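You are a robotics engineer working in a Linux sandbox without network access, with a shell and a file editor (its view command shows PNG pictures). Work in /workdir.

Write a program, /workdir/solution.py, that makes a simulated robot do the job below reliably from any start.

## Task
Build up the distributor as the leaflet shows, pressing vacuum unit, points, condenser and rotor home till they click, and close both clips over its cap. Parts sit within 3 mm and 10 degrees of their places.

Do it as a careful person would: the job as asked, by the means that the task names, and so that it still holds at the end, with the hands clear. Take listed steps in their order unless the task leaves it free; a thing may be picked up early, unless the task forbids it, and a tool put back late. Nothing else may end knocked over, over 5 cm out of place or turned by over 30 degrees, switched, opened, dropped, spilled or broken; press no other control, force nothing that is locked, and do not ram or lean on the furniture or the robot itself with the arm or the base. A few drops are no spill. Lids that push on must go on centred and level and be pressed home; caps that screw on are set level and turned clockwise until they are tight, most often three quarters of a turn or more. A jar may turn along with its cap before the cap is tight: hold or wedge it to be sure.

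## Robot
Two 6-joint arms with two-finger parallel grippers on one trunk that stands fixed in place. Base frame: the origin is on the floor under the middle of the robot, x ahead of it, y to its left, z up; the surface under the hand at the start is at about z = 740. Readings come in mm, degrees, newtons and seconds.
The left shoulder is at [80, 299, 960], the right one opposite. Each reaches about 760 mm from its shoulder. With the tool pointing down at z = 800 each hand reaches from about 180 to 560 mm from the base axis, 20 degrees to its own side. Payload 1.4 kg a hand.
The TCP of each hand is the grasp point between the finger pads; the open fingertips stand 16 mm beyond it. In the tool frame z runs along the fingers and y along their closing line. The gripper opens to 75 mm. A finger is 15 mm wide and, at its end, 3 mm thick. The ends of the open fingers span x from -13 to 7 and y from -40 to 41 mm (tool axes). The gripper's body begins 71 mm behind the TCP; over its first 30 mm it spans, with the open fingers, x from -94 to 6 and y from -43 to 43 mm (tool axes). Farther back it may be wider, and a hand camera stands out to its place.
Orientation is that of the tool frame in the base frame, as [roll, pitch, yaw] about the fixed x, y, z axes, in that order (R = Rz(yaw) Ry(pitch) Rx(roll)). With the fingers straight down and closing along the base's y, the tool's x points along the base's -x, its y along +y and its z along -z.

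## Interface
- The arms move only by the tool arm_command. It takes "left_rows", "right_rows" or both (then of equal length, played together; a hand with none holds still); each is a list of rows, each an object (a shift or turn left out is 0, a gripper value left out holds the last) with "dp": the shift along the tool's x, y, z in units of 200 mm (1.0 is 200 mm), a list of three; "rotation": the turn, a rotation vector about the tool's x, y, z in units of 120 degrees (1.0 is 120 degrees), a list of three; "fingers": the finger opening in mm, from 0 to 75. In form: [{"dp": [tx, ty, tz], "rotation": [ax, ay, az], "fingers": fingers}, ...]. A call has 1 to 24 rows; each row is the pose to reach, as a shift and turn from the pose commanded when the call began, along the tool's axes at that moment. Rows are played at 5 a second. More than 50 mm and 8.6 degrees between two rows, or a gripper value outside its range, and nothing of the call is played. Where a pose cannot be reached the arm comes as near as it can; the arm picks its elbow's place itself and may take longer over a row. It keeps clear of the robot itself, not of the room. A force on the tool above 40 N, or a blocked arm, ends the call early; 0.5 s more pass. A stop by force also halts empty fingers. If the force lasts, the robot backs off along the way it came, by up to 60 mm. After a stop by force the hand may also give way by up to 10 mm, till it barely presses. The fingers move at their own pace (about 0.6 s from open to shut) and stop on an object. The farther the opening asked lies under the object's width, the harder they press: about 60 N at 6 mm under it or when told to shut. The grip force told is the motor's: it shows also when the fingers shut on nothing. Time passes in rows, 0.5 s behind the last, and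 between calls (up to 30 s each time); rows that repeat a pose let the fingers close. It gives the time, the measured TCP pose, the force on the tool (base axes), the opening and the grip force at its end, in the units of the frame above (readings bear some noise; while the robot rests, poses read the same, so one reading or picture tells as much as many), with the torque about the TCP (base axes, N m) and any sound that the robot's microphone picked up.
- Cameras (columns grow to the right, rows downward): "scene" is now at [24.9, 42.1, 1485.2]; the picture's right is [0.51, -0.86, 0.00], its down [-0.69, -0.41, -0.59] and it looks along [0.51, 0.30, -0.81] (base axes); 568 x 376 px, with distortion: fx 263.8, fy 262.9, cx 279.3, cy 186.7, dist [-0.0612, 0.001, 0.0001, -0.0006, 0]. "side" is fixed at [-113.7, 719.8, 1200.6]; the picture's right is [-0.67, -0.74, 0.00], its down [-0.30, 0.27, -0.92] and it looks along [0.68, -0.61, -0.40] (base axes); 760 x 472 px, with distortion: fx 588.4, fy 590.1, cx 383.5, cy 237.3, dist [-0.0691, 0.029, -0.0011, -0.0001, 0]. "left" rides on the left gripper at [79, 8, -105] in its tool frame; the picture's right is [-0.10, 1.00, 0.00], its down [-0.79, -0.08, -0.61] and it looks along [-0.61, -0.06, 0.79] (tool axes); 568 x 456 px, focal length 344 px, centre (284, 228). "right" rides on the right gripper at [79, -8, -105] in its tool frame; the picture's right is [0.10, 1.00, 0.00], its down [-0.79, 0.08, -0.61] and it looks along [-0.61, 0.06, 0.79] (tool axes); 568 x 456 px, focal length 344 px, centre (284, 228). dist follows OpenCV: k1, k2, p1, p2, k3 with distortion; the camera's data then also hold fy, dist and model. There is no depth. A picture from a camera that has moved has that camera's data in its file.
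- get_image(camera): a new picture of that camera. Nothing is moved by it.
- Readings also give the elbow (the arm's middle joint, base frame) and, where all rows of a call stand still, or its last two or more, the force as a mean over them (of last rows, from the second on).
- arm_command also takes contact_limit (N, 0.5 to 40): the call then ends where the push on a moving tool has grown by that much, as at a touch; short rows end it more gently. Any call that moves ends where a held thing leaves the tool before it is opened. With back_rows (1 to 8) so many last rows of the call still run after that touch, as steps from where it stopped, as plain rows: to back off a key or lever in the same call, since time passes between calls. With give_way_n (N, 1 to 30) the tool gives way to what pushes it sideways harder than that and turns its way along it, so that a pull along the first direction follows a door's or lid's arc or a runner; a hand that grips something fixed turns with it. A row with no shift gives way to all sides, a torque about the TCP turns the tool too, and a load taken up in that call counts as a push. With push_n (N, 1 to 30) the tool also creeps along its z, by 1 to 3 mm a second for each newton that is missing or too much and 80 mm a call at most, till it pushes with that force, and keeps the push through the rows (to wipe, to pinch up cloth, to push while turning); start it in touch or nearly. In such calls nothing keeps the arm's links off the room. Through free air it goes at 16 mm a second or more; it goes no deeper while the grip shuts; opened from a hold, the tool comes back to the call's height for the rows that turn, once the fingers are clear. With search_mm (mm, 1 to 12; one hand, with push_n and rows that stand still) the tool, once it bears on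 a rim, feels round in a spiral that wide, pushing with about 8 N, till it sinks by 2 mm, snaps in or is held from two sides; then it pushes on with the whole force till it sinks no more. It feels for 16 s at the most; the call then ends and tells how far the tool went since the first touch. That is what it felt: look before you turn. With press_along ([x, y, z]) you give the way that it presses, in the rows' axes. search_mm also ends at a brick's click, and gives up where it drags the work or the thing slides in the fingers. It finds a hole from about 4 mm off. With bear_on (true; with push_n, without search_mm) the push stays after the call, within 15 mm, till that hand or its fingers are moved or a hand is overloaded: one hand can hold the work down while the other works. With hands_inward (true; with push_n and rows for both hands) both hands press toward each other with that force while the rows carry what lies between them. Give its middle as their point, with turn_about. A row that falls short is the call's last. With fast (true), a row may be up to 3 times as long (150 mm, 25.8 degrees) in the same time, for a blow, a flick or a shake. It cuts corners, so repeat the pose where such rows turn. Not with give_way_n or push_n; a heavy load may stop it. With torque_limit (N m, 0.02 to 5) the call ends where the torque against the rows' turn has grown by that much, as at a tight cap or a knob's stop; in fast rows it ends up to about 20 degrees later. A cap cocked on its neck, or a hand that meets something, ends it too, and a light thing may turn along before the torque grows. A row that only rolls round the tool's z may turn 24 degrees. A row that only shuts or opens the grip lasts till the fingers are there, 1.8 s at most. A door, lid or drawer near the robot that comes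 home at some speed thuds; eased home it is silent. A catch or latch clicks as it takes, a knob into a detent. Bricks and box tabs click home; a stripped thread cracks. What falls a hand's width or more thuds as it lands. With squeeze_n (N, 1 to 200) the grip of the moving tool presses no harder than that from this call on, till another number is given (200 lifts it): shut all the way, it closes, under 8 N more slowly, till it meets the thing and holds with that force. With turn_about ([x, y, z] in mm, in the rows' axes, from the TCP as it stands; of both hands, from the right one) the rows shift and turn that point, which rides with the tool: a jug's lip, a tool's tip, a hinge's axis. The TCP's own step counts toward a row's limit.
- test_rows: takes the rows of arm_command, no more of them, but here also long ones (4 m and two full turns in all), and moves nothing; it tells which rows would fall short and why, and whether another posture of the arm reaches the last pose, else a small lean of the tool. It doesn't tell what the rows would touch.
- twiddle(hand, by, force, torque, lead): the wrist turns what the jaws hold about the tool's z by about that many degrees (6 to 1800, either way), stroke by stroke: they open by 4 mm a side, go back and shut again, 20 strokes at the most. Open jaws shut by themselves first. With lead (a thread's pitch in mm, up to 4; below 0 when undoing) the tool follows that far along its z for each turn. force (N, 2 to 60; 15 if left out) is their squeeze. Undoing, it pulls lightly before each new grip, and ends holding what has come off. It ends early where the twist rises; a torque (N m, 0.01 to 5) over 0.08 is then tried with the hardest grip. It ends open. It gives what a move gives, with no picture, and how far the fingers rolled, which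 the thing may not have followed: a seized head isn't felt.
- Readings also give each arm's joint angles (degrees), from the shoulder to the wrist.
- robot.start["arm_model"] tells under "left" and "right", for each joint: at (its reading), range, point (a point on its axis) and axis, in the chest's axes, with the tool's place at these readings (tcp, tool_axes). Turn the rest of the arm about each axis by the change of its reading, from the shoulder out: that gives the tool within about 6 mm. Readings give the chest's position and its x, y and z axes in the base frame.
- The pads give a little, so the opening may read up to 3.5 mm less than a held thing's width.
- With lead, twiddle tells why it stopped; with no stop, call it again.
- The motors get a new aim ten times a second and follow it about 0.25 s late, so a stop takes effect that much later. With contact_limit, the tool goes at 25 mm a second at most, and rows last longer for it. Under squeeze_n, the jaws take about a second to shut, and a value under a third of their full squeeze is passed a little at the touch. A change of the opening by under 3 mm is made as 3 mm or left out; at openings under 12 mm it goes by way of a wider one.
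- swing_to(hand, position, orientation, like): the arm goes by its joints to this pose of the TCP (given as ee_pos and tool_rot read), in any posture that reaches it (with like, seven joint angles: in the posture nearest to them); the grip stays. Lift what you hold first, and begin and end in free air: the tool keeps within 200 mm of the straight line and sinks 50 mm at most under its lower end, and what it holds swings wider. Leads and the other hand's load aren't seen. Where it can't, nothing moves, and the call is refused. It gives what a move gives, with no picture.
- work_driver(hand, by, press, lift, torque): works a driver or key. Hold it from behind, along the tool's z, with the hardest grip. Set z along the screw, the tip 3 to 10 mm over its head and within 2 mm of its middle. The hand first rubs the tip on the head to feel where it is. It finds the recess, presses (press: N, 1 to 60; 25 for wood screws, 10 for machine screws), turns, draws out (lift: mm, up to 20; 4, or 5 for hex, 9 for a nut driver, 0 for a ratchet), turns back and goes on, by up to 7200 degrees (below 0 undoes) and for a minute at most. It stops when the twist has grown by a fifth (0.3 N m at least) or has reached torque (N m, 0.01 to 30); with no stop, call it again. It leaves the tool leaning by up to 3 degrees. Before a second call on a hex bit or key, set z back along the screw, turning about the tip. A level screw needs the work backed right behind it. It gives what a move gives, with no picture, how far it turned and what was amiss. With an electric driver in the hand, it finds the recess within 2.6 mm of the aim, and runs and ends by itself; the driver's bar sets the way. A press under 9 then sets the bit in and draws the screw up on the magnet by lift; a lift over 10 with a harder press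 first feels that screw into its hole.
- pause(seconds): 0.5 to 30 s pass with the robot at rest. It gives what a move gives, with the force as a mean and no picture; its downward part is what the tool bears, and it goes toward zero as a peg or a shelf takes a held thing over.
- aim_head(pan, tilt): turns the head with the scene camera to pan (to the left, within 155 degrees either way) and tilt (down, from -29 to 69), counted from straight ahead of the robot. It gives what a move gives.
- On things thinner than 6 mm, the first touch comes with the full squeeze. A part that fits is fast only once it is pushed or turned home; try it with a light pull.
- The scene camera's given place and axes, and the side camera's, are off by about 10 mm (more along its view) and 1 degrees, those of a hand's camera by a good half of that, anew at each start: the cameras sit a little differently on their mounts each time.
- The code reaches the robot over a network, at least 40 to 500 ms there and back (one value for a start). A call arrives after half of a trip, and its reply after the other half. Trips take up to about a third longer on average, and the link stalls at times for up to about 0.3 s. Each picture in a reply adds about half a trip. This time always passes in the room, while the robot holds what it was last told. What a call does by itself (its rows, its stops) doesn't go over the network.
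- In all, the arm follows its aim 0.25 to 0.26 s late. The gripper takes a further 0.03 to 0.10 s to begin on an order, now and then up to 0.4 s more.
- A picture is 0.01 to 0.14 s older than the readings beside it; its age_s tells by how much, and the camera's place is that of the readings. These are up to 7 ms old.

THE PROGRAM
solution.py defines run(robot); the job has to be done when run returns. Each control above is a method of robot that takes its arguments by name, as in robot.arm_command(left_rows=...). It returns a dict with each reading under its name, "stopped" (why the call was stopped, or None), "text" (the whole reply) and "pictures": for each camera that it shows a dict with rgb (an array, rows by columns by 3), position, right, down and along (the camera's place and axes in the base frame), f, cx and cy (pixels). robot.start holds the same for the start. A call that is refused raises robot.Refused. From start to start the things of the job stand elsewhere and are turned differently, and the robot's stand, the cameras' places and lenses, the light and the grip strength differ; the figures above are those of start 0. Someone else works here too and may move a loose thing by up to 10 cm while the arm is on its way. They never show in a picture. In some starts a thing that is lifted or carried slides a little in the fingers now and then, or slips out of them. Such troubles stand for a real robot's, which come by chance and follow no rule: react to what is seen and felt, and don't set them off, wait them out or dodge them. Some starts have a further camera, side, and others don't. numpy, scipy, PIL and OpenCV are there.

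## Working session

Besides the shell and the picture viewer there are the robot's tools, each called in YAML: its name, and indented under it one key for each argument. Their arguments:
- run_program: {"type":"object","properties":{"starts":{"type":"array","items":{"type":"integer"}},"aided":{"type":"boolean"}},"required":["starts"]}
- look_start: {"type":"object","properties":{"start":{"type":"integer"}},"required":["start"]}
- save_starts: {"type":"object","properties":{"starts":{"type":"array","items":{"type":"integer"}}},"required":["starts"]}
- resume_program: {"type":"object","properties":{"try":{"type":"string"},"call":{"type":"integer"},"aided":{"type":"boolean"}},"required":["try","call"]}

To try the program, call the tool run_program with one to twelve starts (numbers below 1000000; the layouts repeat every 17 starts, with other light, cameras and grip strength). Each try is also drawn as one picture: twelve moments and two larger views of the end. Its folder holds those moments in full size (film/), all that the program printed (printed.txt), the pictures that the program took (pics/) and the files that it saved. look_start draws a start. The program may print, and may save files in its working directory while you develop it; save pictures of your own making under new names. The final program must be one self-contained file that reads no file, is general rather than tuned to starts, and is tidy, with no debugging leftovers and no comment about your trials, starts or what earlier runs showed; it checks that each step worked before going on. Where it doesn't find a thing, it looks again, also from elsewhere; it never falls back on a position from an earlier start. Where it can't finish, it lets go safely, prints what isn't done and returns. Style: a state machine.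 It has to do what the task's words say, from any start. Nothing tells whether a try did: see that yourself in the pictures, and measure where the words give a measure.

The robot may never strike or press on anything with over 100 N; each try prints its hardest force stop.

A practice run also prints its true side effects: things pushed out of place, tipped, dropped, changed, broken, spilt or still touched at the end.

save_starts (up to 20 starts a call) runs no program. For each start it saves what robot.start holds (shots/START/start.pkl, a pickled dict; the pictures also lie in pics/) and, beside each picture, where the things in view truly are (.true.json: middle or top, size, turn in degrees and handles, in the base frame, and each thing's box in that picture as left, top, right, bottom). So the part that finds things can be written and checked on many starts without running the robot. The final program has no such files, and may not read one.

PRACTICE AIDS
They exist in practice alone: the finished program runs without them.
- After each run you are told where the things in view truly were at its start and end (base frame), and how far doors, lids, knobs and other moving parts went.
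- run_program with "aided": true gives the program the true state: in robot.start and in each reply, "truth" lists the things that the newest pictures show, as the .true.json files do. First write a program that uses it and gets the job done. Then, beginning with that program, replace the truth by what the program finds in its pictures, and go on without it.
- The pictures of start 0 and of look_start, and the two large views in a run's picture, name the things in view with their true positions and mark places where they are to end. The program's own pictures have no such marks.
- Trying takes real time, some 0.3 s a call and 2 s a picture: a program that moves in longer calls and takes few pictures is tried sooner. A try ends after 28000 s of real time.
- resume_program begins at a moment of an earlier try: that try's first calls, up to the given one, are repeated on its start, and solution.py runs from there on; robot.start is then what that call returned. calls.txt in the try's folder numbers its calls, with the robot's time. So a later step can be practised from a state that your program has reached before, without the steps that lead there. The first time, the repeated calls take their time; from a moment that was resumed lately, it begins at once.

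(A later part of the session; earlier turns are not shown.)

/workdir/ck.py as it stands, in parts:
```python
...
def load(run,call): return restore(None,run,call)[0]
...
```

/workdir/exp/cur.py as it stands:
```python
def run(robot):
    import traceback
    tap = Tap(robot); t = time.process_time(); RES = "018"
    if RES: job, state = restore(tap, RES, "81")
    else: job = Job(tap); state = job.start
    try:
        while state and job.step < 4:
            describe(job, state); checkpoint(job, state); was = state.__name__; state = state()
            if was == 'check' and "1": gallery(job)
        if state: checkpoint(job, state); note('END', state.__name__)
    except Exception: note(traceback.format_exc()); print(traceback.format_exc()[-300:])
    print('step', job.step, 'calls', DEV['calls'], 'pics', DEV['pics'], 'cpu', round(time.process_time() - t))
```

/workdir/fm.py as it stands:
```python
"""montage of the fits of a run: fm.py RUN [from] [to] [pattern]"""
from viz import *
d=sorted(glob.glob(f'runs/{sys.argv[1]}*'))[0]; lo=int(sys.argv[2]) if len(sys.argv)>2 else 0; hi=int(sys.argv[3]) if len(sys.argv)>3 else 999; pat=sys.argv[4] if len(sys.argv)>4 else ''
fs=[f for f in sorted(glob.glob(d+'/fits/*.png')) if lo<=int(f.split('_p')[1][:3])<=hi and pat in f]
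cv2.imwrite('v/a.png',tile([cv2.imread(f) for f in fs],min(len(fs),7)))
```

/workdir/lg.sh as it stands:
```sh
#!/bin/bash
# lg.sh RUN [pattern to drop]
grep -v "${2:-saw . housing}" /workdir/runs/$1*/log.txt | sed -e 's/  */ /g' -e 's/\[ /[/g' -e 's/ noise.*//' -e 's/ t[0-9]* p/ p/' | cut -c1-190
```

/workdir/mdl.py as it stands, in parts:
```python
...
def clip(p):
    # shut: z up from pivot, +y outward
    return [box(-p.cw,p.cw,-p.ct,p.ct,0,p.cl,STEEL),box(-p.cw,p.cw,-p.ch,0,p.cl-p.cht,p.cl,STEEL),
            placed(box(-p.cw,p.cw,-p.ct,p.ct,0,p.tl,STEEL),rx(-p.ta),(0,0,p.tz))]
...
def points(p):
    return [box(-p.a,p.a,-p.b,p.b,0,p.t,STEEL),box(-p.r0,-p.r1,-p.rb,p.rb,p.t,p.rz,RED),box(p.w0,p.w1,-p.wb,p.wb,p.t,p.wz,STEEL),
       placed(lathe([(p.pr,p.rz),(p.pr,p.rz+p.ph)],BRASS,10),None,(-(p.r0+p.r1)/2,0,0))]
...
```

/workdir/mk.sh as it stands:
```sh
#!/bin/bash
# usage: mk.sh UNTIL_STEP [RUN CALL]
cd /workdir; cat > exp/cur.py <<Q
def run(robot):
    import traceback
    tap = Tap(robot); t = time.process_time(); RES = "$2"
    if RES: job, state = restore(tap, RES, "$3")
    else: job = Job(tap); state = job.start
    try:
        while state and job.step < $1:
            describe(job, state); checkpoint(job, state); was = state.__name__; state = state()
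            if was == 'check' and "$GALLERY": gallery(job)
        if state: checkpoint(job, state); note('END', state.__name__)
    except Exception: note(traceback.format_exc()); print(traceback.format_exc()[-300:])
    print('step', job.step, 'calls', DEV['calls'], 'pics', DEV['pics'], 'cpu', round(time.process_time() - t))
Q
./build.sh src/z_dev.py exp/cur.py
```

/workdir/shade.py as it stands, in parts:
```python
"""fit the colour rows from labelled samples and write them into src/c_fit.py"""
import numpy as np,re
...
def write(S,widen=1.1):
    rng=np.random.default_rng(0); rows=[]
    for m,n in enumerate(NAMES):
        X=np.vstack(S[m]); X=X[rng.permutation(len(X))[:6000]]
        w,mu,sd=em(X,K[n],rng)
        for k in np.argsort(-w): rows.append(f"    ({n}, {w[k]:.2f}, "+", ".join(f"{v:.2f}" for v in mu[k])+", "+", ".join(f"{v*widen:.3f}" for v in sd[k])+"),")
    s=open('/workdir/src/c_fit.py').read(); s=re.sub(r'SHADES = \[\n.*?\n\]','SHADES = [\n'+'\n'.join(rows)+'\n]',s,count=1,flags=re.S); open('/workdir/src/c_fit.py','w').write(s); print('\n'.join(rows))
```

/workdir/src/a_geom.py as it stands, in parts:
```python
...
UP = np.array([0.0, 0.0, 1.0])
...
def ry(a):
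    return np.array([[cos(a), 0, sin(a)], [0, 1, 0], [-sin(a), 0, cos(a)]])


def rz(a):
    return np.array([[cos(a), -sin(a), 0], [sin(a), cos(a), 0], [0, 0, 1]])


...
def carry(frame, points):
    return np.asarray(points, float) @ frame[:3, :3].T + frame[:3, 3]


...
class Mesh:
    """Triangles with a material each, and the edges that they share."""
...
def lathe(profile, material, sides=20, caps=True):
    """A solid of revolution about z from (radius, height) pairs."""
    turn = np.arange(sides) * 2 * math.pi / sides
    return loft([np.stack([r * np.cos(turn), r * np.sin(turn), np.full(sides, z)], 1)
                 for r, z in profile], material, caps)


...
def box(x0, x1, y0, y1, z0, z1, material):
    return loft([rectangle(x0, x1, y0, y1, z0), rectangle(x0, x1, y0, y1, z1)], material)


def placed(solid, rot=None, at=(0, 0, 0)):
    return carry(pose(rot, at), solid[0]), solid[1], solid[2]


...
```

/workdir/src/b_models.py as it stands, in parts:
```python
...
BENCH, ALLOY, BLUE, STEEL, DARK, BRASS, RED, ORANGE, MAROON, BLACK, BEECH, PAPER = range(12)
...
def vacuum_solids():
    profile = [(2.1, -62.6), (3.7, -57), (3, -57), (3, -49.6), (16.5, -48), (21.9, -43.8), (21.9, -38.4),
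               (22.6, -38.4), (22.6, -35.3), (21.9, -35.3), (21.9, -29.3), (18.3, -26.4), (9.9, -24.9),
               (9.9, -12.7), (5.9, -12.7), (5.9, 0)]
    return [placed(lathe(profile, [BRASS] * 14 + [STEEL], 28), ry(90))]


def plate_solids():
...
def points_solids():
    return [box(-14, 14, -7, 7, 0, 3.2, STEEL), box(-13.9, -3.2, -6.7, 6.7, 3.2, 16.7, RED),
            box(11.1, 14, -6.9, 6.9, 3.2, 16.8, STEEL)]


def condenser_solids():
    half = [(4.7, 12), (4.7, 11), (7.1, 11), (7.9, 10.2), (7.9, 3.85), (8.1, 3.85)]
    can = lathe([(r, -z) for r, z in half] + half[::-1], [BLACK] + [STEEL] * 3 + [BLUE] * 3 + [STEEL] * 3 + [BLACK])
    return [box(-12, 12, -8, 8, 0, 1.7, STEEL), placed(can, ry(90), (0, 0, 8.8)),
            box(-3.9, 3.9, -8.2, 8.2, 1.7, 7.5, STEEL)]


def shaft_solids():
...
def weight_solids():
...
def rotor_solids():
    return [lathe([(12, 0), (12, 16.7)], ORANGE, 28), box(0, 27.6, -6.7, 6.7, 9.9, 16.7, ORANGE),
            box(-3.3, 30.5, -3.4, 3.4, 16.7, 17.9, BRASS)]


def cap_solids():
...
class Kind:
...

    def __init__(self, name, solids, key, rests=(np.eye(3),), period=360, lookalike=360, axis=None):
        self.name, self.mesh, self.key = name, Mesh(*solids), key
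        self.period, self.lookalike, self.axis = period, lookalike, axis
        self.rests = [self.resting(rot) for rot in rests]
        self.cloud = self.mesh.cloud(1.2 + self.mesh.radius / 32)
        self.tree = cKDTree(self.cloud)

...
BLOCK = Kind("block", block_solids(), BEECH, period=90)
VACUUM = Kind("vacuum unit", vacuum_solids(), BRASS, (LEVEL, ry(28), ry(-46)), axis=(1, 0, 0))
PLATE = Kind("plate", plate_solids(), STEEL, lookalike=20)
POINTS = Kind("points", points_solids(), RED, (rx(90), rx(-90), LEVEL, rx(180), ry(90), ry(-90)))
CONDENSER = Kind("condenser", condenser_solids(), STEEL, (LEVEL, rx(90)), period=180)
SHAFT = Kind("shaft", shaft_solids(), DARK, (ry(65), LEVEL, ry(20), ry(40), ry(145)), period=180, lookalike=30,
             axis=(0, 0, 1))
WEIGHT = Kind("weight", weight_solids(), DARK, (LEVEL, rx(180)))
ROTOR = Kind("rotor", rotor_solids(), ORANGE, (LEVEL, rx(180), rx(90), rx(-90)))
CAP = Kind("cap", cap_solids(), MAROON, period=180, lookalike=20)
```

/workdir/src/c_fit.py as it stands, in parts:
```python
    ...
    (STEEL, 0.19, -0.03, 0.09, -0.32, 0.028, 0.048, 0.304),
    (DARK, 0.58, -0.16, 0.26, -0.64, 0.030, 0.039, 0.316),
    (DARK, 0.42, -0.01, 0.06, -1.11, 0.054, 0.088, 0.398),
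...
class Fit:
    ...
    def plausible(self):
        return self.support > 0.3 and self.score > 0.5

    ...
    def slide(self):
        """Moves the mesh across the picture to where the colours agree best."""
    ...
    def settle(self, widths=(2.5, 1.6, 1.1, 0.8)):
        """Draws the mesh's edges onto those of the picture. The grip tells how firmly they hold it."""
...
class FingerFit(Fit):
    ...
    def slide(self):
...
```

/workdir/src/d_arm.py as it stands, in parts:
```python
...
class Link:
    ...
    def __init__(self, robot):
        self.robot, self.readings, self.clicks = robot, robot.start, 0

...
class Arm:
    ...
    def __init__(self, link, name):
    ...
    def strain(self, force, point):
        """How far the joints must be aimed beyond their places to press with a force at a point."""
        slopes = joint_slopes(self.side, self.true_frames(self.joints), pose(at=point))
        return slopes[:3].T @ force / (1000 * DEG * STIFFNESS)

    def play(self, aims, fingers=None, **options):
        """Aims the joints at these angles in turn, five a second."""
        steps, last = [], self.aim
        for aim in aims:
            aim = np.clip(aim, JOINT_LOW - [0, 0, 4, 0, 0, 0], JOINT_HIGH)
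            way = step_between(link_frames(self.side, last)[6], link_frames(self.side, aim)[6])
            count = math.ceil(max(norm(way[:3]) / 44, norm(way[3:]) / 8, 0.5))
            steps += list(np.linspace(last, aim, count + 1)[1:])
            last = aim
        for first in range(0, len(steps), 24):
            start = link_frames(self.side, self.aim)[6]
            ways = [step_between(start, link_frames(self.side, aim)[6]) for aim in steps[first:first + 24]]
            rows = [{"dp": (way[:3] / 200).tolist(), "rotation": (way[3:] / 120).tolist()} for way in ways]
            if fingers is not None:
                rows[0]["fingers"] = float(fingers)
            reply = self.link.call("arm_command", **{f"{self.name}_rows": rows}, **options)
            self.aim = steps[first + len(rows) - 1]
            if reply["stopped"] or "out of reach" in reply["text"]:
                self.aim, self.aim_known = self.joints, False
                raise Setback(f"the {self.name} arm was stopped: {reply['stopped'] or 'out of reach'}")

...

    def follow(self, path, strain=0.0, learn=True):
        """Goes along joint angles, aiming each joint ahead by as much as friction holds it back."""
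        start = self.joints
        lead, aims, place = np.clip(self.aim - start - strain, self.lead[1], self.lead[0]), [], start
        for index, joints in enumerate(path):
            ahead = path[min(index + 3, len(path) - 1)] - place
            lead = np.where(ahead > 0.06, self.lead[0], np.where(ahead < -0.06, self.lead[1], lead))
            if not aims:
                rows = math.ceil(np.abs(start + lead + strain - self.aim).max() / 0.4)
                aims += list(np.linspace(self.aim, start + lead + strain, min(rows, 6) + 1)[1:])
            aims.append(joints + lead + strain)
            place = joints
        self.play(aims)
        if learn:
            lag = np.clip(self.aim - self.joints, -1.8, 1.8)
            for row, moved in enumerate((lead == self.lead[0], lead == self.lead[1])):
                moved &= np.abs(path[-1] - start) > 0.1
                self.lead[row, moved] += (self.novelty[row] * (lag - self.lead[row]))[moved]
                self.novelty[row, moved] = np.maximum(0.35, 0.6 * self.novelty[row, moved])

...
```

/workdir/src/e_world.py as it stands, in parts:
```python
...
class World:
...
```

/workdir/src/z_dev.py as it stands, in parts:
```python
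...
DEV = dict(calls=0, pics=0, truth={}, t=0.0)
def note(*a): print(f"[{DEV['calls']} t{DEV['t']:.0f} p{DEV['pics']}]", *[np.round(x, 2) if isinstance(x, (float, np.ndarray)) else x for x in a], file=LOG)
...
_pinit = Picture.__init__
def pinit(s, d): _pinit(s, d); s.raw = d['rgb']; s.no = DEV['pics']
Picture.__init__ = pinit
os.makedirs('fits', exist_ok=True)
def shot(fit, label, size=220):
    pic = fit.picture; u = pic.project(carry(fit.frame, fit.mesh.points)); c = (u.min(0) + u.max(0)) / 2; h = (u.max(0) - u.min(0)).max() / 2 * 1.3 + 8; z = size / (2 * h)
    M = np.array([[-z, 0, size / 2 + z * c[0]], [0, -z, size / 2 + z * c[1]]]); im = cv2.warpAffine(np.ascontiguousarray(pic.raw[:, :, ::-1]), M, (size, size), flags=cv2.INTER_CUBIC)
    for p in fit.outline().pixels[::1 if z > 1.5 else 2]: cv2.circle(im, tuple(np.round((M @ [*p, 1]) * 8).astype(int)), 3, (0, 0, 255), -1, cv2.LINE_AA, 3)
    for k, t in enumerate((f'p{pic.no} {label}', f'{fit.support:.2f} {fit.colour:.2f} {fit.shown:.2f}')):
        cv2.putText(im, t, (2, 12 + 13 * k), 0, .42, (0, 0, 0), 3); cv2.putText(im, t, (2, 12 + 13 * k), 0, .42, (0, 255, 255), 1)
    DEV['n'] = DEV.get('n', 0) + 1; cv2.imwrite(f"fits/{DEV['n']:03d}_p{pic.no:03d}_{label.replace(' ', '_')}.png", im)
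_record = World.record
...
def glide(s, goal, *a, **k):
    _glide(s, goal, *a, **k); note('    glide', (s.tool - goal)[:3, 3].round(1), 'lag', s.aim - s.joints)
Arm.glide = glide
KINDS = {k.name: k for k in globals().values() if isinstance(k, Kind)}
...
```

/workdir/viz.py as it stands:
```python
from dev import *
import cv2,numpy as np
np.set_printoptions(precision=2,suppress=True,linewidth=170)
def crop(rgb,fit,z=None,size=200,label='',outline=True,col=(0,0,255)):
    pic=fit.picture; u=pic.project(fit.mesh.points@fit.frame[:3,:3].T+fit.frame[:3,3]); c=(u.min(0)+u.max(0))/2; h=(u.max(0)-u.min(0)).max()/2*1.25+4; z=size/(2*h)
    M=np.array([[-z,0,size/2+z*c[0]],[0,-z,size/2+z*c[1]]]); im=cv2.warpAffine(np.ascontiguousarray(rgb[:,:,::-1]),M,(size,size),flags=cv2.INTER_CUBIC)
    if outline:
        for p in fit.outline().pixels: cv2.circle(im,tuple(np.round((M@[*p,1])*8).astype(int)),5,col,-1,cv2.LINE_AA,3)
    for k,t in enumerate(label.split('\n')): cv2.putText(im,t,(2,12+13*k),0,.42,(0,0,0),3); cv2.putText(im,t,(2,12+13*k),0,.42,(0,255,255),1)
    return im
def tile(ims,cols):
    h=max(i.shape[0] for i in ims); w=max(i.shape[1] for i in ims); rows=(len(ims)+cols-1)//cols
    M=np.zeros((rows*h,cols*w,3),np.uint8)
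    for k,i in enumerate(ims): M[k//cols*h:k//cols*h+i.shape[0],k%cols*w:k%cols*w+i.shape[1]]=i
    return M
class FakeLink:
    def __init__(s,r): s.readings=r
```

resume_program:
  try: "018_start4"
  call: 81
  aided: true

```text
start 4: the program ran to its end; ended at 336 s after 57 calls; force stops 0; side effects: none; picture: runs/021_start4/film.png
truly, at the start (base frame, mm): breaker plate middle [256.0, 61.0, 749.0], turned 56.0 degrees; distributor shaft middle [355.0, -79.0, 762.0], turned 32.0 degrees; advance weight middle [384.0, -300.0, 744.0], turned 70.0 degrees; advance weight middle [406.0, -226.0, 744.0], turned -147.0 degrees; distributor cap middle [649.0, -316.0, 790.0], turned 119.0 degrees; vacuum unit middle [395.0, 190.0, 763.0], turned -72.0 degrees; breaker points middle [419.0, 285.0, 747.0], turned 0.0 degrees; condenser middle [521.0, 125.0, 748.0], turned 48.0 degrees; rotor middle [343.0, 54.0, 749.0], turned -88.0 degrees; right spring clip middle [463.0, -56.0, 812.0], turned to 75.0 degrees (shut 0.0, open 75.0); left spring clip middle [463.0, 107.0, 812.0], turned to 75.0 degrees (shut 0.0, open 75.0); distributor leaflet middle [682.0, 48.0, 873.0], turned -85.0 degrees
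truly, at the end (base frame, mm): breaker plate middle [459.0, 25.0, 823.0], turned -89.0 degrees; distributor shaft middle [355.0, -79.0, 762.0], turned 32.0 degrees; advance weight middle [384.0, -300.0, 744.0], turned 70.0 degrees; advance weight middle [406.0, -226.0, 744.0], turned -147.0 degrees; distributor cap middle [649.0, -316.0, 790.0], turned 119.0 degrees; vacuum unit middle [401.0, 25.0, 794.0], turned -90.0 degrees; breaker points middle [419.0, 285.0, 747.0], turned 0.0 degrees; condenser middle [521.0, 125.0, 748.0], turned 48.0 degrees; rotor middle [343.0, 54.0, 749.0], turned -88.0 degrees; left spring clip middle [463.0, 107.0, 812.0], turned to 75.0 degrees (shut 0.0, open 75.0); jerky middle [358.0, 580.0, 750.0], turned 0.0 degrees; brass thrust washer middle [348.0, -585.0, 744.0], turned -90.0 degrees; right spring clip middle [463.0, -56.0, 812.0], turned to 75.0 degrees (shut 0.0, open 75.0); distributor leaflet middle [682.0, 48.0, 873.0], turned -85.0 degrees; zinc anode middle [348.0, -660.0, 747.0], turned -90.0 degrees; green gift box inner wall middle [423.0, 694.0, 741.0], turned to -0.0 degrees (shut 90.0, open 0.0)
truly, parts that move: right spring clip turns from 0 (shut) to 75 (open) degrees: 75 at the start, 75 to 75 on the way, 75 at the end; left spring clip turns from 0 (shut) to 75 (open) degrees: 75 at the start, 75 to 75 on the way, 75 at the end; green gift box left front ear turns from 90 (shut) to 0 (open) degrees: -0 at the start, -0 to -0 on the way, -0 at the end; green gift box inner wall turns from 90 (shut) to 0 (open) degrees: -0 at the start, -0 to -0 on the way, -0 at the end; green gift box wall top turns from 90 (shut) to 0 (open) degrees: -0 at the start, -0 to -0 on the way, -0 at the end
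te); was = state.__name__; state = state()
                                                                                ~~~~~^^
  File "solution.py", line 1794, in grip
    raise Setback(f"the {part.kind.name} is not between the fingers")
<run_path>.Setback: the points is not between the fingers

step 2 calls 138 pics 44 cpu 8
```

```bash
cd /workdir && ./lg.sh 021 "saw . \(housing\|vac\)" | head -150
```

```text
[81 p29] STATE choose 
[81 p29] STATE approach plate right tilt -10/-10 w23.2 cost 0.2 final True from [257.46 62.65 748.86] to [465.66 26.47 814.01]
[86 p30] saw r plate 0.55 0.46 0.95 at [258.01 63.65 749.2 ] miss [0.01 -0.01 1.74 -0.05 -0.07 -0. ]
[86 p30] STATE grip 
[87 p30] glide [-0.2 -0.1 -1.3] lag [-0.24 0.51 0.33 -0.17 0.15 -0.02]
[88 p31] saw r plate 0.51 0.31 0.89 at [257.81 64.31 749.31] miss [0.46 -0.9 1.43 -0.2 -0.02 0.12]
[89 p31] glide [-0. -0.4 1.6] lag [-0.21 0.8 0.23 -0.35 0.08 -0.16]
[91 p31] glide [0.3 -1.1 -7.8] lag [-0.14 -1.55 -0.57 1.08 0.19 -0.13]
[93 p32] held plate 0.52 0.33 0.86 vs prior [0.3 0.41 0.07 0.94 0.4 -0.26] open 23.7
[93 p32] STATE convey 
[93 p32] STATE line_up plate right tilt -10/-10 w23.2 cost 0.2 final True from [257.81 64.31 749.31] to [465.66 26.47 814. ]
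[96 p32] glide [-0.9 -3.9 -6.3] lag [-0.14 -1.21 0.05 -0.53 -1.1 -0.32]
[97 p32] glide [-2.3 -0.7 -5.3] lag [0.11 -1.5 -0.63 -0.43 -1.06 -0.12]
[98 p33] held plate 0.52 0.74 0.85 vs prior [0.43 0.02 -0.19 0.02 0.82 0.07] open 23.7
[98 p33] SIGHT miss [-2.69 -1.06 17.69] rot [-0.2 -0.4 -0.2] F [-0.6 -0.6 -2.1] truth [([456.0, 25.0, 841.0], -89.0, 1)]
[98 p33] STATE insert 
[99 p33] glide [-1.8 -1.6 -4.8] lag [-0.16 -0.01 -0.34 -0.26 -0.92 -0.14]
[100 p33] glide [-3.1 0.2 -3.4] lag [0.04 -1.54 -0.14 -0.61 -0.85 0.38]
[101 p33] glide [3.5 -0.3 0.5] lag [-0.14 -1.06 -0.83 0.4 -0.3 -0.01]
[102 p34] held plate 0.54 0.77 0.85 vs prior [0.46 0.2 -0.2 -0.1 0.74 -0.32] open 23.7
[102 p34] SIGHT miss [2.76 1.26 17.77] rot [-0.1 -1.1 -0. ] F [2.5 2.3 -1.5] truth [([461.0, 27.0, 841.0], -89.0, 2)]
[103 p34] glide [-0.8 0.1 -1.3] lag [-0.23 0.18 -0.3 0.06 -1. -0.29]
[104 p34] glide [-0.6 0.1 -0.8] lag [-0.25 -0.23 0.01 -0.65 -1.04 -0.31]
[105 p34] glide [-0.6 -0.1 -1.8] lag [-0.22 -1.38 -0.27 -0.09 -1. -0.39]
[106 p34] glide [0.6 0.3 3.5] lag [-0.14 0.11 0.72 -1.03 -0.83 -0.41]
[107 p35] held plate 0.56 0.79 0.85 vs prior [0.39 0.12 -0.14 0.08 0.74 -0.17] open 23.7
[107 p35] SIGHT miss [0.54 0.16 6.32] rot [-0.1 0.2 -0.3] F [0.6 -0.3 -0.7] truth [([459.0, 26.0, 830.0], -89.0, 1)]
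[107 p35] STATE press 
[108 p35] glide [-0. 0.7 2. ] lag [-0.19 -0.27 1.02 -1.25 -0.79 -0.2 ]
[109 p35] push 4 miss [-1.51 0.02 -2.05] F [-3.6 -1.6 2.2] clicks 1
[110 p35] push 0 miss [-0.97 0.94 -0.2 ] F [-0.7 -0.4 -1.1] clicks 1
[111 p36] held plate 0.53 0.59 0.84 vs prior [0.44 0.19 -0.58 0.46 1.61 -0.78] open 23.7
[111 p36] SIGHT miss [-0.43 0.44 0.29] rot [0.7 0.6 0.7] F [-0.7 -0.4 -1.1] truth [([459.0, 25.0, 823.0], -89.0, 0)]
[113 p36] glide [1.1 1.9 2.1] lag [-0.15 -1.13 -0.22 0.03 -0.06 -0.03]
[113 p36] STATE check 
[115 p37] saw r plate 0.59 0.67 0.98 at [461.81 26.13 822.62] miss [0.09 -0.27 -0.44 -0.47 0.35 2.21]
[117 p38] saw r plate 0.51 0.76 0.94 at [461.72 26.11 823.57] miss [-0.4 -0.15 1.34 0.78 0.44 0.09]
[121 p39] saw l plate 0.49 0.62 0.93 at [461.74 26.48 823.32] miss [-0.07 1.24 0.22 -0.52 -0.35 -0.45]
[123 p40] saw l plate 0.44 0.68 0.74 at [461.7 26.52 823.31] miss [-0.37 0.22 0.12 -0.32 -0.3 0.02]
[127 p41] saw r plate 0.49 0.56 0.88 at [461.81 26.55 823.29] miss [0.46 0.11 0.06 0.12 0.05 -0.09]
[132 p42] saw l plate 0.47 0.69 0.94 at [461.95 26.62 823.21] miss [0.4 0.51 0.18 -0.14 0.24 -0.05]
[132 p42] STATE choose 
[132 p42] STATE approach points left tilt 36/-30 w28 cost 5.6 final False from [420.74 286.66 747. ] to [293.89 -6.56 743.04]
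[136 p43] saw l points 0.53 0.17 1.00 at [419.38 289.8 746.97] miss [0. 0.35 0. -0.03 -0. 0. ]
[136 p43] STATE grip 
[137 p43] glide [0.5 0.3 0.5] lag [-0.22 0.45 0.31 -0.37 0.16 0.26]
[138 p44] Traceback (most recent call last):
 File "solution.py", line 2071, in run
 describe(job, state); checkpoint(job, state); was = state.__name__; state = state()
 ~~~~~^^
 File "solution.py", line 1794, in grip
 raise Setback(f"the {part.kind.name} is not between the fingers")
<run_path>.Setback: the points is not between the fingers
```

```bash
cd /workdir && python3 fm.py 021 30 44 p && python3 - <<'P'
import cv2,glob,numpy as np
a=cv2.imread('/workdir/v/a.png'); f=sorted(glob.glob('/workdir/runs/021*/pics/*left.png'))[-2:]
b=np.hstack([cv2.imread(x)[::-1,::-1] for x in f]); fs=sorted(glob.glob('/workdir/runs/021*/fits/*'))
c=np.hstack([cv2.imread(x) for x in [fs[0],fs[1],[x for x in fs if 'held' in x][-1],[x for x in fs if 'plate' in x][-1],fs[-1]]])
cv2.imwrite('/workdir/v/a.png',np.vstack([b[:,:1100],c]))
P
```

```text
(no output)
```

View /workdir/v/a.png

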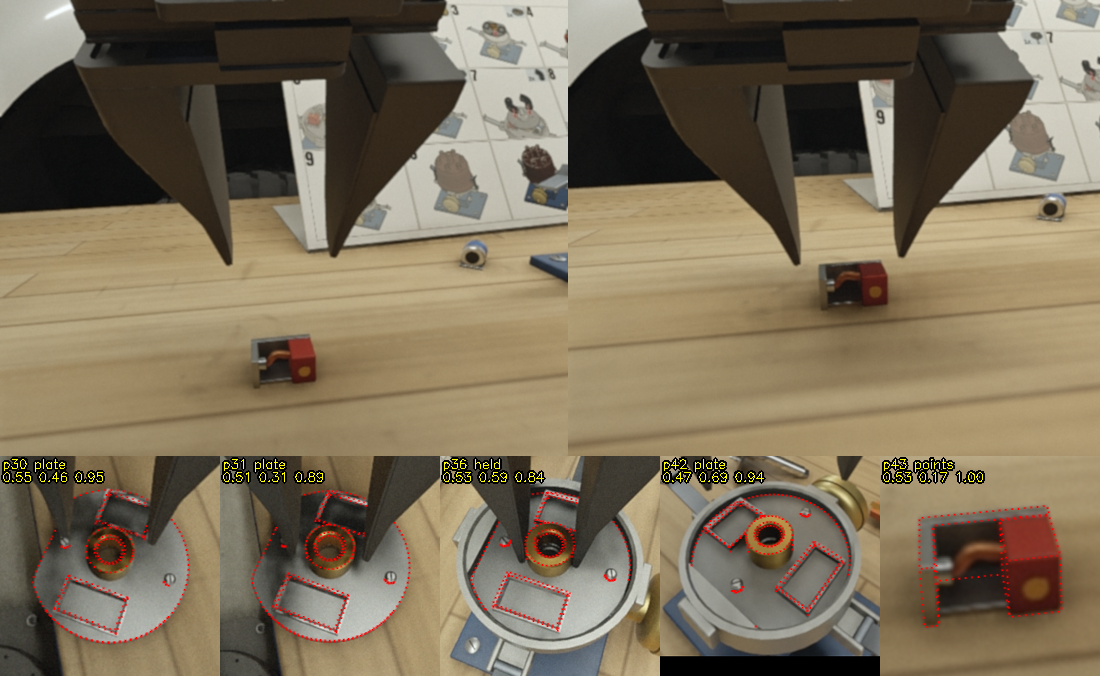

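```bash
cd /workdir && python3 - <<'P'
s=open('src/c_fit.py').read()
s=s.replace('''    (DARK, 0.58''','''    (STEEL, 0.15, 0.00, 0.08, -1.30, 0.060, 0.080, 0.400),
    (DARK, 0.58''').replace('self.support > 0.3 and self.score > 0.5','self.support > 0.3 and self.score > 0.44')
open('src/c_fit.py','w').write(s)
s=open('src/b_models.py').read()
s=s.replace('''box(11.1, 14, -6.9, 6.9, 3.2, 16.8, STEEL)]''','''box(11.1, 14, -6.9, 6.9, 3.2, 16.8, STEEL), placed(lathe([(2.3, 16.7), (2.3, 17)], BRASS, 12), at=(-8.5, 0, 0)),
            *[placed(lathe([(1.7, 0), (1.7, 6.5)], ORANGE, 8), rz(turn) @ ry(90), (x, y, 10)) for x, y, turn in ((-3.2, 2, 10), (2.5, 3, -35))]]''')
s=s.replace('def __init__(self, name, solids, key, rests','def __init__(self, name, solids, key, weight=0.0, rests').replace('self.name, self.mesh, self.key = name, Mesh(*solids), key','self.name, self.mesh, self.key, self.weight = name, Mesh(*solids), key, weight')
s=s.replace('vacuum_solids(), BRASS, ','vacuum_solids(), BRASS, 0.6, ').replace('plate_solids(), STEEL, ','plate_solids(), STEEL, 1.8, ').replace('points_solids(), RED, ','points_solids(), RED, 0.2, ').replace('condenser_solids(), STEEL, ','condenser_solids(), STEEL, 0.2, ').replace('shaft_solids(), DARK, ','shaft_solids(), DARK, 1.8, ').replace('weight_solids(), DARK, ','weight_solids(), DARK, 0.4, ').replace('rotor_solids(), ORANGE, ','rotor_solids(), ORANGE, 0.15, ').replace('cap_solids(), MAROON, ','cap_solids(), MAROON, 1.5, ')
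open('src/b_models.py','w').write(s)
s=open('src/d_arm.py').read()
s=s.replace('''    def play(self''','''    def burden(self):
        """The strain that carries the load."""
        if self.load is None:
            return np.zeros(6)
        return self.strain(self.load.kind.weight * UP, carry(self.tool, self.load.middle))

    def play(self''')
s=s.replace('''    def follow(self, path, strain=0.0, learn=True):''','''    def follow(self, path, learn=True):''').replace('''        start = self.joints
        lead, aims''','''        start, strain = self.joints, self.burden()
        lead, aims''').replace('lag = np.clip(self.aim - self.joints, -1.8, 1.8)','lag = np.clip(self.aim - self.joints - strain, -1.8, 1.8)')
open('src/d_arm.py','w').write(s)
s=open('src/z_dev.py').read()
s=s.replace('''    DEV['n'] = DEV.get''','''    nm = lambda m: next((k.name for k in KINDS.values() if k.mesh is m), None) or float(m.points[1, 1] * 2 - 4)
    pickle.dump(dict(pic=pic.no, call=pic.call, kind=nm(fit.mesh), frame=fit.frame, others=[(nm(m), f) for m, f in fit.others], label=label, support=fit.support, colour=fit.colour, shown=fit.shown), FITS); FITS.flush()
    DEV['n'] = DEV.get''').replace("s.no = DEV['pics']","s.no = DEV['pics']; s.call = DEV['calls']").replace("os.makedirs('fits', exist_ok=True)","os.makedirs('fits', exist_ok=True); FITS = open('fits.pkl', 'wb')")
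s=s.replace("""note('    glide', (s.tool - goal)[:3, 3].round(1), 'lag', s.aim - s.joints)""","""note('    glide', (s.tool - goal)[:3, 3].round(1), 'lag', (s.aim - s.joints - s.burden()))""")
s+='''
_track = World.track
def track(s, view, thing):
    ok = _track(s, view, thing)
    if not ok:
        fit = s.fit(view, thing)
        if fit and fit.slide().shown >= 0.12: fit.settle(); note('  NOT SEEN', thing.kind.name, f'{fit.support:.2f} {fit.colour:.2f} {fit.shown:.2f}'); shot(fit, 'not')
    return ok
World.track = track
'''
open('src/z_dev.py','w').write(s)
P
GALLERY=1 ./mk.sh 5 021 136
```

```text
(no output)
```

resume_program:
  try: "021_start4"
  call: 136
  aided: true

```text
start 4: the program ran to its end; ended at 828 s after 236 calls; force stops 0; side effects: distributor shaft is still touched; picture: runs/022_start4/film.png
truly, at the start (base frame, mm): breaker plate middle [256.0, 61.0, 749.0], turned 56.0 degrees; distributor shaft middle [355.0, -79.0, 762.0], turned 32.0 degrees; advance weight middle [384.0, -300.0, 744.0], turned 70.0 degrees; advance weight middle [406.0, -226.0, 744.0], turned -147.0 degrees; distributor cap middle [649.0, -316.0, 790.0], turned 119.0 degrees; vacuum unit middle [395.0, 190.0, 763.0], turned -72.0 degrees; breaker points middle [419.0, 285.0, 747.0], turned 0.0 degrees; condenser middle [521.0, 125.0, 748.0], turned 48.0 degrees; rotor middle [343.0, 54.0, 749.0], turned -88.0 degrees; right spring clip middle [463.0, -56.0, 812.0], turned to 75.0 degrees (shut 0.0, open 75.0); left spring clip middle [463.0, 107.0, 812.0], turned to 75.0 degrees (shut 0.0, open 75.0); distributor leaflet middle [682.0, 48.0, 873.0], turned -85.0 degrees
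truly, at the end (base frame, mm): breaker plate middle [459.0, 26.0, 823.0], turned -88.0 degrees; distributor shaft middle [362.0, -75.0, 804.0], turned 28.0 degrees; advance weight middle [384.0, -300.0, 744.0], turned 70.0 degrees; advance weight middle [406.0, -226.0, 744.0], turned -147.0 degrees; distributor cap middle [649.0, -316.0, 790.0], turned 119.0 degrees; vacuum unit middle [401.0, 25.0, 794.0], turned -90.0 degrees; breaker points middle [462.0, 52.0, 828.0], turned -90.0 degrees; condenser middle [464.0, 0.0, 826.0], turned 92.0 degrees; rotor middle [343.0, 54.0, 749.0], turned -88.0 degrees; right spring clip middle [463.0, -56.0, 812.0], turned to 75.0 degrees (shut 0.0, open 75.0); left spring clip middle [463.0, 107.0, 812.0], turned to 75.0 degrees (shut 0.0, open 75.0); jerky middle [358.0, 580.0, 750.0], turned 0.0 degrees; distributor leaflet middle [682.0, 48.0, 873.0], turned -85.0 degrees; smoked cheese middle [513.0, 580.0, 751.0], turned 0.0 degrees; green gift box left front ear middle [310.0, 754.0, 741.0], turned to -0.0 degrees (shut 90.0, open 0.0); green gift box inner wall middle [423.0, 694.0, 741.0], turned to -0.0 degrees (shut 90.0, open 0.0)
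truly, parts that move: right spring clip turns from 0 (shut) to 75 (open) degrees: 75 at the start, 75 to 75 on the way, 75 at the end; left spring clip turns from 0 (shut) to 75 (open) degrees: 75 at the start, 75 to 75 on the way, 75 at the end; green gift box left front ear turns from 90 (shut) to 0 (open) degrees: -0 at the start, -0 to -0 on the way, -0 at the end; green gift box inner wall turns from 90 (shut) to 0 (open) degrees: -0 at the start, -0 to -0 on the way, -0 at the end; green gift box wall top turns from 90 (shut) to 0 (open) degrees: -0 at the start, -0 to -0 on the way, -0 at the end
_up
    self.travel(arm, arm.reach(self.seat_pose(self.seat.depth + 20)))
                     ~~~~~~~~~^^^^^^^^^^^^^^^^^^^^^^^^^^^^^^^^^^^^^^
  File "solution.py", line 841, in reach
    raise Setback(f"the {self.name} arm cannot reach a pose")
<run_path>.Setback: the right arm cannot reach a pose

step 4 calls 372 pics 107 cpu 32
```

```bash
cd /workdir && ./lg.sh 022 "saw . \(housing\|vac\|plate\)" | head -150
```

```text
[136 p43] STATE grip 
[137 p43] glide [-0.9 0.1 -0.4] lag [-0.23 0.42 0.25 -0.59 0.15 0.07]
[138 p44] saw l points 0.36 0.22 1.00 at [419.5 289.75 746.96] miss [-0.08 0.32 -0.35 0.05 0.03 -0.01]
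[139 p44] glide [0.1 0.8 2.2] lag [-0.12 0.92 0.18 -0.84 0.08 -0.07]
[141 p44] glide [1.7 -0. 1.2] lag [0. -0.62 -0.33 0.34 0.05 0.17]
[143 p45] held points 0.35 0.19 0.98 vs prior [-0.75 -0.15 -0.47 -0.56 1.56 -0.37] open 26.9
[143 p45] STATE convey 
[143 p45] STATE set_down points left tilt 38/-28 w28 cost 3.3 final False from [419.5 289.75 746.96] to [293.87 -6.6 743.05]
[146 p46] held points 0.44 0.31 0.98 vs prior [-0.51 -0.22 -1. -1.03 2.17 -0.12] open 26.9
[147 p46] glide [1.9 -2.7 2.5] lag [-0.22 0.89 -0.16 -0.59 0.1 -0.28]
[149 p46] glide [0. 1.7 -2.1] lag [-0.12 -1.09 -0.16 0.15 0.15 -0.28]
[149 p46] STATE choose 
[149 p46] STATE approach points left tilt 9/9 w28 cost 2.1 final True from [295.6 -3.61 748.5 ] to [464.99 52.22 818.08]
[151 p47] saw l points 0.43 0.29 1.00 at [295.44 -13.43 748.52] miss [0. -0.01 0.4 -0.09 -0.01 0. ]
[151 p47] STATE choose 
[151 p47] STATE approach points left tilt 9/9 w28 cost 2.1 final True from [295.44 -13.43 748.52] to [464.99 52.22 818.08]
[153 p48] saw l points 0.41 0.28 1.00 at [293.99 -13.8 748.52] miss [-0. -0.01 0.3 -0.07 0.03 -0. ]
[153 p48] STATE grip 
[154 p48] glide [1.3 -1.2 0.8] lag [0.22 0.97 0.19 -0.24 0.04 -0.3 ]
[155 p49] saw l points 0.42 0.31 1.00 at [293.73 -14.21 748.55] miss [-0.01 -0.72 0.43 -0.02 0.01 0.73]
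[156 p49] glide [-1. 1.2 -1.4] lag [0.15 0.89 -0.11 -0.17 -0.06 0.38]
[158 p49] glide [-0.6 0.5 -1.1] lag [0.12 -1.05 0.1 -0.14 -0.05 0.37]
[160 p50] held points 0.44 0.28 0.97 vs prior [-0.93 -0.06 -0.86 -0.35 2.65 0.14] open 27.0
[160 p50] STATE convey 
[160 p50] STATE set_down points left tilt 11/11 w28 cost 2.7 final False from [293.73 -14.21 748.55] to [295.6 -3.61 740.2 ]
[162 p51] held points 0.42 0.29 0.96 vs prior [-1. 0.06 -0.71 0.24 2.6 0.17] open 27.0
[163 p51] glide [-0.8 -0.8 1.3] lag [0.07 0.83 0.61 -1.05 0.08 0.17]
[165 p51] glide [-1.5 2. -1.3] lag [0.12 -0.59 -0.83 0.57 0.07 0.19]
[165 p51] STATE choose 
[165 p51] STATE approach points left tilt 9/9 w28 cost 2.1 final True from [295.6 -3.61 748.5 ] to [464.98 52.22 818.08]
[167 p52] saw l points 0.41 0.28 1.00 at [295.65 -3.87 748.53] miss [-0. -0.01 0.36 -0.08 0.01 0. ]
[167 p52] STATE grip 
[168 p52] glide [0.6 -0.3 -2.2] lag [0.21 0.44 0.63 -0.67 0.25 0.44]
[169 p53] saw l points 0.42 0.31 1.00 at [295.56 -3.71 748.53] miss [-0.32 0.19 -0. 0.04 0.05 0.56]
[170 p53] glide [-1.4 0.9 -0. ] lag [0.05 0.89 -0.07 -0.34 0.28 0.57]
[172 p53] glide [-1.7 1.8 -1.8] lag [0.01 -0.91 -0.39 0.17 0.11 0.15]
[174 p54] held points 0.38 0.31 0.98 vs prior [-1.8 0.11 -1.12 0.73 1.18 -0.85] open 27.0
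[174 p54] STATE convey 
[174 p54] STATE set_down points left tilt 10/10 w28 cost 2.7 final False from [295.56 -3.71 748.53] to [295.6 -3.61 740.2 ]
[176 p55] held points 0.40 0.26 0.98 vs prior [-2.25 -0.18 -1.41 -0.32 1.21 0.89] open 27.0
[177 p55] glide [0.5 -2.1 1.1] lag [-0.19 0.92 -0.33 -0.13 -0.21 0.45]
[179 p55] glide [-0.9 2.2 -1.8] lag [-0.09 -0.91 -0.44 0.15 -0.21 0.33]
[179 p55] STATE choose 
[179 p55] STATE approach points left tilt 9/9 w28 cost 2.1 final True from [295.6 -3.61 748.5 ] to [464.98 52.22 818.08]
[181 p56] saw l points 0.41 0.30 1.00 at [295.93 -5.95 748.54] miss [0. -0.01 0.44 -0.07 -0. 0. ]
[181 p56] STATE grip 
[182 p56] glide [-0. 1. -0.7] lag [0.18 0.56 0.64 -0.73 0.2 0.35]
[183 p57] saw l points 0.43 0.33 1.00 at [295.46 -6.21 748.54] miss [-0.57 -0.68 0.21 -0.03 0.05 0.83]
[184 p57] glide [0.2 0.8 -0.5] lag [0.24 0.59 0.48 -0.53 0.12 0.18]
[186 p57] glide [-0.6 0.7 -0.7] lag [0.17 -0.83 -0.26 0.13 0.09 0.17]
[188 p58] held points 0.39 0.35 0.97 vs prior [-1.41 -0.32 -0.54 -0.35 0.34 1.3 ] open 27.0
[188 p58] STATE convey 
[188 p58] STATE line_up points left tilt 9/10 w28 cost 1.9 final True from [295.46 -6.21 748.54] to [464.98 52.22 818.08]
[190 p58] glide [-0.4 0.2 -1.1] lag [0.17 0.6 0.28 -0.4 0.11 0.09]
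[191 p59] held points 0.43 0.76 0.97 vs prior [-1.11 0.14 -1.03 0.71 3.07 -0.32] open 27.0
[191 p59] SIGHT miss [0.31 1.84 17.38] rot [2.8 1.3 1.7] F [-2.2 0.4 -0.3] truth [([463.0, 53.0, 844.0], -87.0, 1)]
[191 p59] STATE insert 
[192 p59] glide [-0.3 -0.3 -1.4] lag [-0.29 -0.93 0.43 -0.44 -0.26 -0.29]
[193 p60] held points 0.42 0.73 0.96 vs prior [-1.07 0.02 -1.22 0.25 2.13 0.25] open 27.0
[193 p60] SIGHT miss [-1.41 -1.7 9.62] rot [-0.8 -0.3 -0.7] F [3.8 -1.9 -0.9] truth [([461.0, 50.0, 836.0], -89.0, 3)]
[194 p60] glide [-0.3 0.2 0.2] lag [-0.15 0.67 -0.37 0.28 0.49 0.21]
[195 p60] glide [1.1 -0.7 4.7] lag [-0.1 0.94 0.9 -0.89 0.47 0.17]
[196 p61] held points 0.42 0.66 0.97 vs prior [-0.68 0.15 -1.35 1.02 -0.51 -0.31] open 27.0
[196 p61] SIGHT miss [1.14 -1.72 3.57] rot [-3.1 0.6 0.6] F [-0.5 0.2 2.6] truth [([464.0, 51.0, 830.0], -88.0, 3)]
[197 p61] glide [-0.8 0.9 -1.6] lag [0.23 0.54 -0.52 0.26 0.31 0.11]
[198 p61] glide [-0.3 0.9 -1.3] lag [0.25 0.56 0.02 -0.24 0.23 -0.23]
[199 p62] held points 0.44 0.71 0.98 vs prior [-1.63 -0.27 -0.95 0.96 2.63 3.35] open 27.0
[199 p62] SIGHT miss [0.45 2.5 9.63] rot [3.5 -0.6 -3.5] F [0.7 0.4 -0.2] truth [([463.0, 54.0, 837.0], -88.0, 1)]
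[200 p62] glide [0.8 0.2 0.7] lag [-0.22 -0.92 0.51 -0.55 -0.24 0.53]
[201 p62] glide [0.8 0.4 0.8] lag [-0.15 -0.9 0.55 -0.59 -0.24 0.66]
[202 p62] glide [-0.8 -0.3 0.1] lag [0.12 -0.7 0.08 -0.32 -0.28 0.36]
[203 p62] glide [-0.5 -1.2 5.7] lag [0.03 1.16 0.59 -0.97 -0.11 0.13]
[204 p63] held points 0.42 0.59 0.98 vs prior [-0.95 0.08 -1.1 -0.25 0.81 -1.72] open 27.0
[204 p63] SIGHT miss [-0.2 -1.86 3.81] rot [-2.1 -0.5 5.2] F [0.1 0. 4.2] truth [([462.0, 50.0, 831.0], -85.0, 4)]
[205 p63] glide [-0.3 0.8 0.7] lag [0.33 0.53 -0.14 -0.19 0.5 -0.19]
[206 p63] glide [-0. 0.1 -2.2] lag [0.17 0.34 0.23 -0.25 0.08 0.33]
[207 p64] held points 0.42 0.72 0.96 vs prior [-1.15 0. -0.9 0.74 0.77 -0.16] open 27.0
[207 p64] SIGHT miss [-0.17 -0.62 8.66] rot [0.3 0.7 -1.6] F [0.3 -0.9 -0.1] truth [([462.0, 52.0, 836.0], -90.0, 1)]
[208 p64] glide [0.7 -0.3 -0.2] lag [0.22 -1.33 1.04 -0.86 0.25 0.53]
[209 p64] glide [0.7 -0.3 -0.1] lag [0.21 -1.47 1.3 -1.05 0.23 0.57]
[210 p64] glide [0.5 -0.5 0.2] lag [0.21 -1.35 1.15 -0.83 0.25 0.36]
[211 p64] glide [-0.4 -0.1 4.4] lag [0.14 0.8 1.38 -1.49 0.16 0.27]
[212 p65] held points 0.42 0.62 0.98 vs prior [-0.98 -0.06 -0.98 1.24 -1.15 1.08] open 27.0
[212 p65] SIGHT miss [-0.51 -1.97 2.93] rot [-1.9 0.2 -1.3] F [2.5 -1.4 4.7] truth [([462.0, 51.0, 830.0], -88.0, 1)]
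[213 p65] glide [-0.1 1. -1.3] lag [0.3 0.66 -0.93 0.57 0.2 0.29]
[214 p65] glide [-2.5 -0.9 -2.7] lag [0.08 0.68 0.09 -0.27 -0.03 -0.29]
[215 p65] glide [0.2 0. 0.6] lag [-0.23 0.4 -0.11 -0.1 0.27 -0.18]
[216 p66] held points 0.43 0.73 0.98 vs prior [-1.35 -0.1 -1.14 0.73 2.35 1.88] open 27.0
[216 p66] SIGHT miss [-0.27 1.13 12.5 ] rot [3.4 -0.4 -0.9] F [-5.1 2.9 -0.8] truth [([463.0, 53.0, 839.0], -87.0, 1)]
[217 p66] glide [0.8 -0.3 2. ] lag [-0.25 -1.05 0.74 -0.62 -0.29 -0.03]
[218 p66] glide [0.4 0.8 -1.9] lag [-0.12 0.64 -0.02 0.12 -0.23 0.32]
[219 p66] glide [-0.9 -1.7 -1.4] lag [0.09 0.57 -0.74 0.54 0. -0.01]
[220 p66] glide [0.5 -1. 5.5] lag [0.06 0.89 1.08 -1.32 0.36 0.41]
[221 p67] held points 0.43 0.69 0.95 vs prior [-0.86 0.14 -1.32 1. 0.78 -0.02] open 27.0
[221 p67] SIGHT miss [0.5 0.19 3.4 ] rot [-1.8 0.4 1.7] F [0.5 -0.6 4.3] truth [([463.0, 52.0, 830.0], -86.0, 3)]
[222 p67] glide [0.4 -0.2 0.9] lag [0.2 0.51 -0.22 0.11 0.24 -0.35]
[223 p67] glide [1.7 -0.6 1.8] lag [0.22 -0.9 0.3 -0.18 0.19 -0.23]
[224 p67] glide [0.3 -0.2 1.5] lag [0.18 0.58 -0.16 0.04 0.11 0.13]
[225 p68] held points 0.43 0.74 0.97 vs prior [-1.1 0.06 -0.88 1.15 1.63 0.29] open 27.0
[225 p68] SIGHT miss [-0.22 0.82 12.22] rot [1.1 -0. -0. ] F [0.2 0.6 0.1] truth [([462.0, 53.0, 839.0], -87.0, 2)]
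[226 p68] glide [1.7 0.2 2.3] lag [-0.17 -1.12 0.97 -0.77 -0.44 -0.38]
[227 p68] glide [-0.7 -0.7 1.3] lag [0.09 -0.65 0.07 -0.28 -0.28 -0.02]
[228 p68] glide [-0.7 0.5 0.9] lag [-0.15 0.65 -0.27 -0.13 -0.11 0.25]
[229 p68] glide [1.2 -0.2 5. ] lag [-0.03 0.82 1.13 -1.13 0.04 0.03]
[230 p69] held points 0.42 0.66 0.98 vs prior [-1.32 -0.13 -0.6 1.46 0.01 0.62] open 27.0
[230 p69] SIGHT miss [-1.13 -2.25 3.06] rot [-2.1 0.2 -0.2] F [0.8 0.5 3.1] truth [([462.0, 50.0, 830.0], -87.0, 3)]
[231 p69] glide [-0. -0.7 -0.1] lag [0.18 0.69 -0.51 0.35 0.37 0.08]
[232 p69] glide [3. -0.9 1. ] lag [-0.05 0.3 0.45 -0.49 0.43 -0.41]
[233 p69] glide [1.6 -0.8 0.7] lag [0.19 -1.18 0.73 -0.42 0.3 -0.07]
[234 p69] glide [1.2 0.1 1.7] lag [0.25 -0.93 0.53 -0.28 0.24 0.13]
[235 p70] held points 0.43 0.72 0.97 vs prior [-0.81 0.13 -1.43 0.79 1.52 0.04] open 27.0
[235 p70] SIGHT miss [3.22 2.02 12.96] rot [1.5 -0.9 1. ] F [4.6 -2.3 0.2] truth [([465.0, 53.0, 839.0], -87.0, 1)]
[236 p70] glide [0.7 0. 1.7] lag [-0.09 -0.92 0.54 -0.46 -0.12 -0.05]
[237 p70] glide [-1.6 -0.2 -1.7] lag [0.03 0.65 -0.11 -0.12 0.24 0.33]
[238 p70] glide [-1.4 1.5 -1.5] lag [-0.13 0.7 -0.7 0.33 -0.35 0.23]
[239 p70] glide [-1.5 1.5 4.6] lag [-0.09 1.19 0.5 -1.21 -0.31 0.11]
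[240 p71] held points 0.43 0.70 0.94 vs prior [-1.39 -0.03 -0.73 1.23 1.42 0.84] open 27.0
[240 p71] SIGHT miss [-0.76 -0.01 2.85] rot [-0.1 0.4 -0.7] F [-1. 1.2 3.1] truth [([462.0, 52.0, 830.0], -88.0, 2)]
[240 p71] STATE press 
[241 p71] glide [-0.9 -0.3 3.2] lag [0.09 0.85 0.82 -1.08 0.42 0.19]
[242 p71] push 4 miss [-1.41 -0.17 2.53] F [1.8 -0.4 8.3] clicks 1
[243 p71] push 10.0 miss [-1.42 -0.38 2.52] F [2.8 -1.5 7.9] clicks 1
[244 p71] push 14.0 miss [-1.17 0.05 2.3 ] F [-0.6 0. 6.2] clicks 1
[245 p71] push 18.0 miss [-0.93 0.84 2.14] F [-2.5 1.2 6.2] clicks 1
[246 p71] push 22.0 miss [-0.85 0.75 2.38] F [-0.3 0. 7.8] clicks 1
[247 p71] push 26.0 miss [-1.37 0.48 2.68] F [1.1 -0.3 8.7] clicks 1
[248 p71] push 0 miss [-0.99 0.51 3.62] F [-1.9 1.3 0.3] clicks 1
[249 p72] held points 0.43 0.72 0.96 vs prior [-1.37 0.02 -0.92 1.38 1.57 1.31] open 27.0
[249 p72] SIGHT miss [-1.01 0.7 3.51] rot [0.1 0.3 -0.4] F [-1.9 1.3 0.3] truth [([461.0, 53.0, 830.0], -87.0, 2)]
[251 p72] glide [0.1 0.1 0.3] lag [0.02 -1.19 0.01 -0.05 0.15 -0.06]
[251 p72] STATE check 
[253 p73] saw l points 0.46 0.66 0.99 at [464.9 52.15 827.49] miss [-0.1 -0.77 0.69 -3.84 -0.34 -0.8 ]
[255 p74] saw l points 0.39 0.68 1.00 at [464.93 52.75 828.12] miss [0.19 1.07 0.55 3.38 -0.42 0.58]
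[259 p75] saw r points 0.40 0.60 0.97 at [464.83 52.66 828.03] miss [-0.4 -0.18 -0.1 0.04 0.75 -0.4 ]
[261 p76] saw r points 0.46 0.72 0.96 at [464.8 52.79 828.18] miss [0.32 0.6 -0.05 0.31 0.43 0.27]
[264 p77] saw r points 0.37 0.46 0.73 at [464.91 52.73 827.95] miss [0.22 -0.16 -0.48 -0.01 -0.05 -0.12]
[269 p78] saw l points 0.43 0.34 1.00 at [465. 52.76 827.88] miss [0.38 0. 0.14 -0.78 -0.37 -0.38]
[269 p78] STATE choose 
[269 p78] STATE approach condenser left tilt 27/27 w24 cost 6.6 final True from [514.35 129.65 748.45] to [466.76 1.29 818.32]
[272 p79] saw l condenser 0.57 0.47 1.00 at [523.56 126.24 748.47] miss [-0. 0. 0.18 0. 0.02 0. ]
[272 p79] STATE choose 
[272 p79] STATE approach condenser left tilt 18/18 w24 cost 6.6 final True from [523.56 126.24 748.47] to [466.77 1.31 818.33]
[274 p80] saw l condenser 0.54 0.52 1.00 at [523.79 126.08 748.48] miss [0. 0. 0.25 0.01 -0.01 -0. ]
[274 p80] STATE grip 
[275 p80] glide [0.9 1.4 1.4] lag [0.28 1.33 -0.55 0.38 0.24 -0.63]
[276 p81] saw l condenser 0.51 0.45 1.00 at [523.64 126.09 748.48] miss [0.79 0.41 0.29 0.05 -0.05 0.11]
[277 p81] glide [-0.4 0.4 4.3] lag [0.3 1.79 -0.58 -0.21 0.28 -0.09]
[279 p81] glide [-0.1 0.1 -0.4] lag [0.27 -1.32 0.12 -0.1 -0.04 -0.01]
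[281 p82] held condenser 0.55 0.71 0.98 vs prior [-0.56 -0.18 0.23 -0.32 -0.55 0.79] open 22.7
[281 p82] STATE convey 
```

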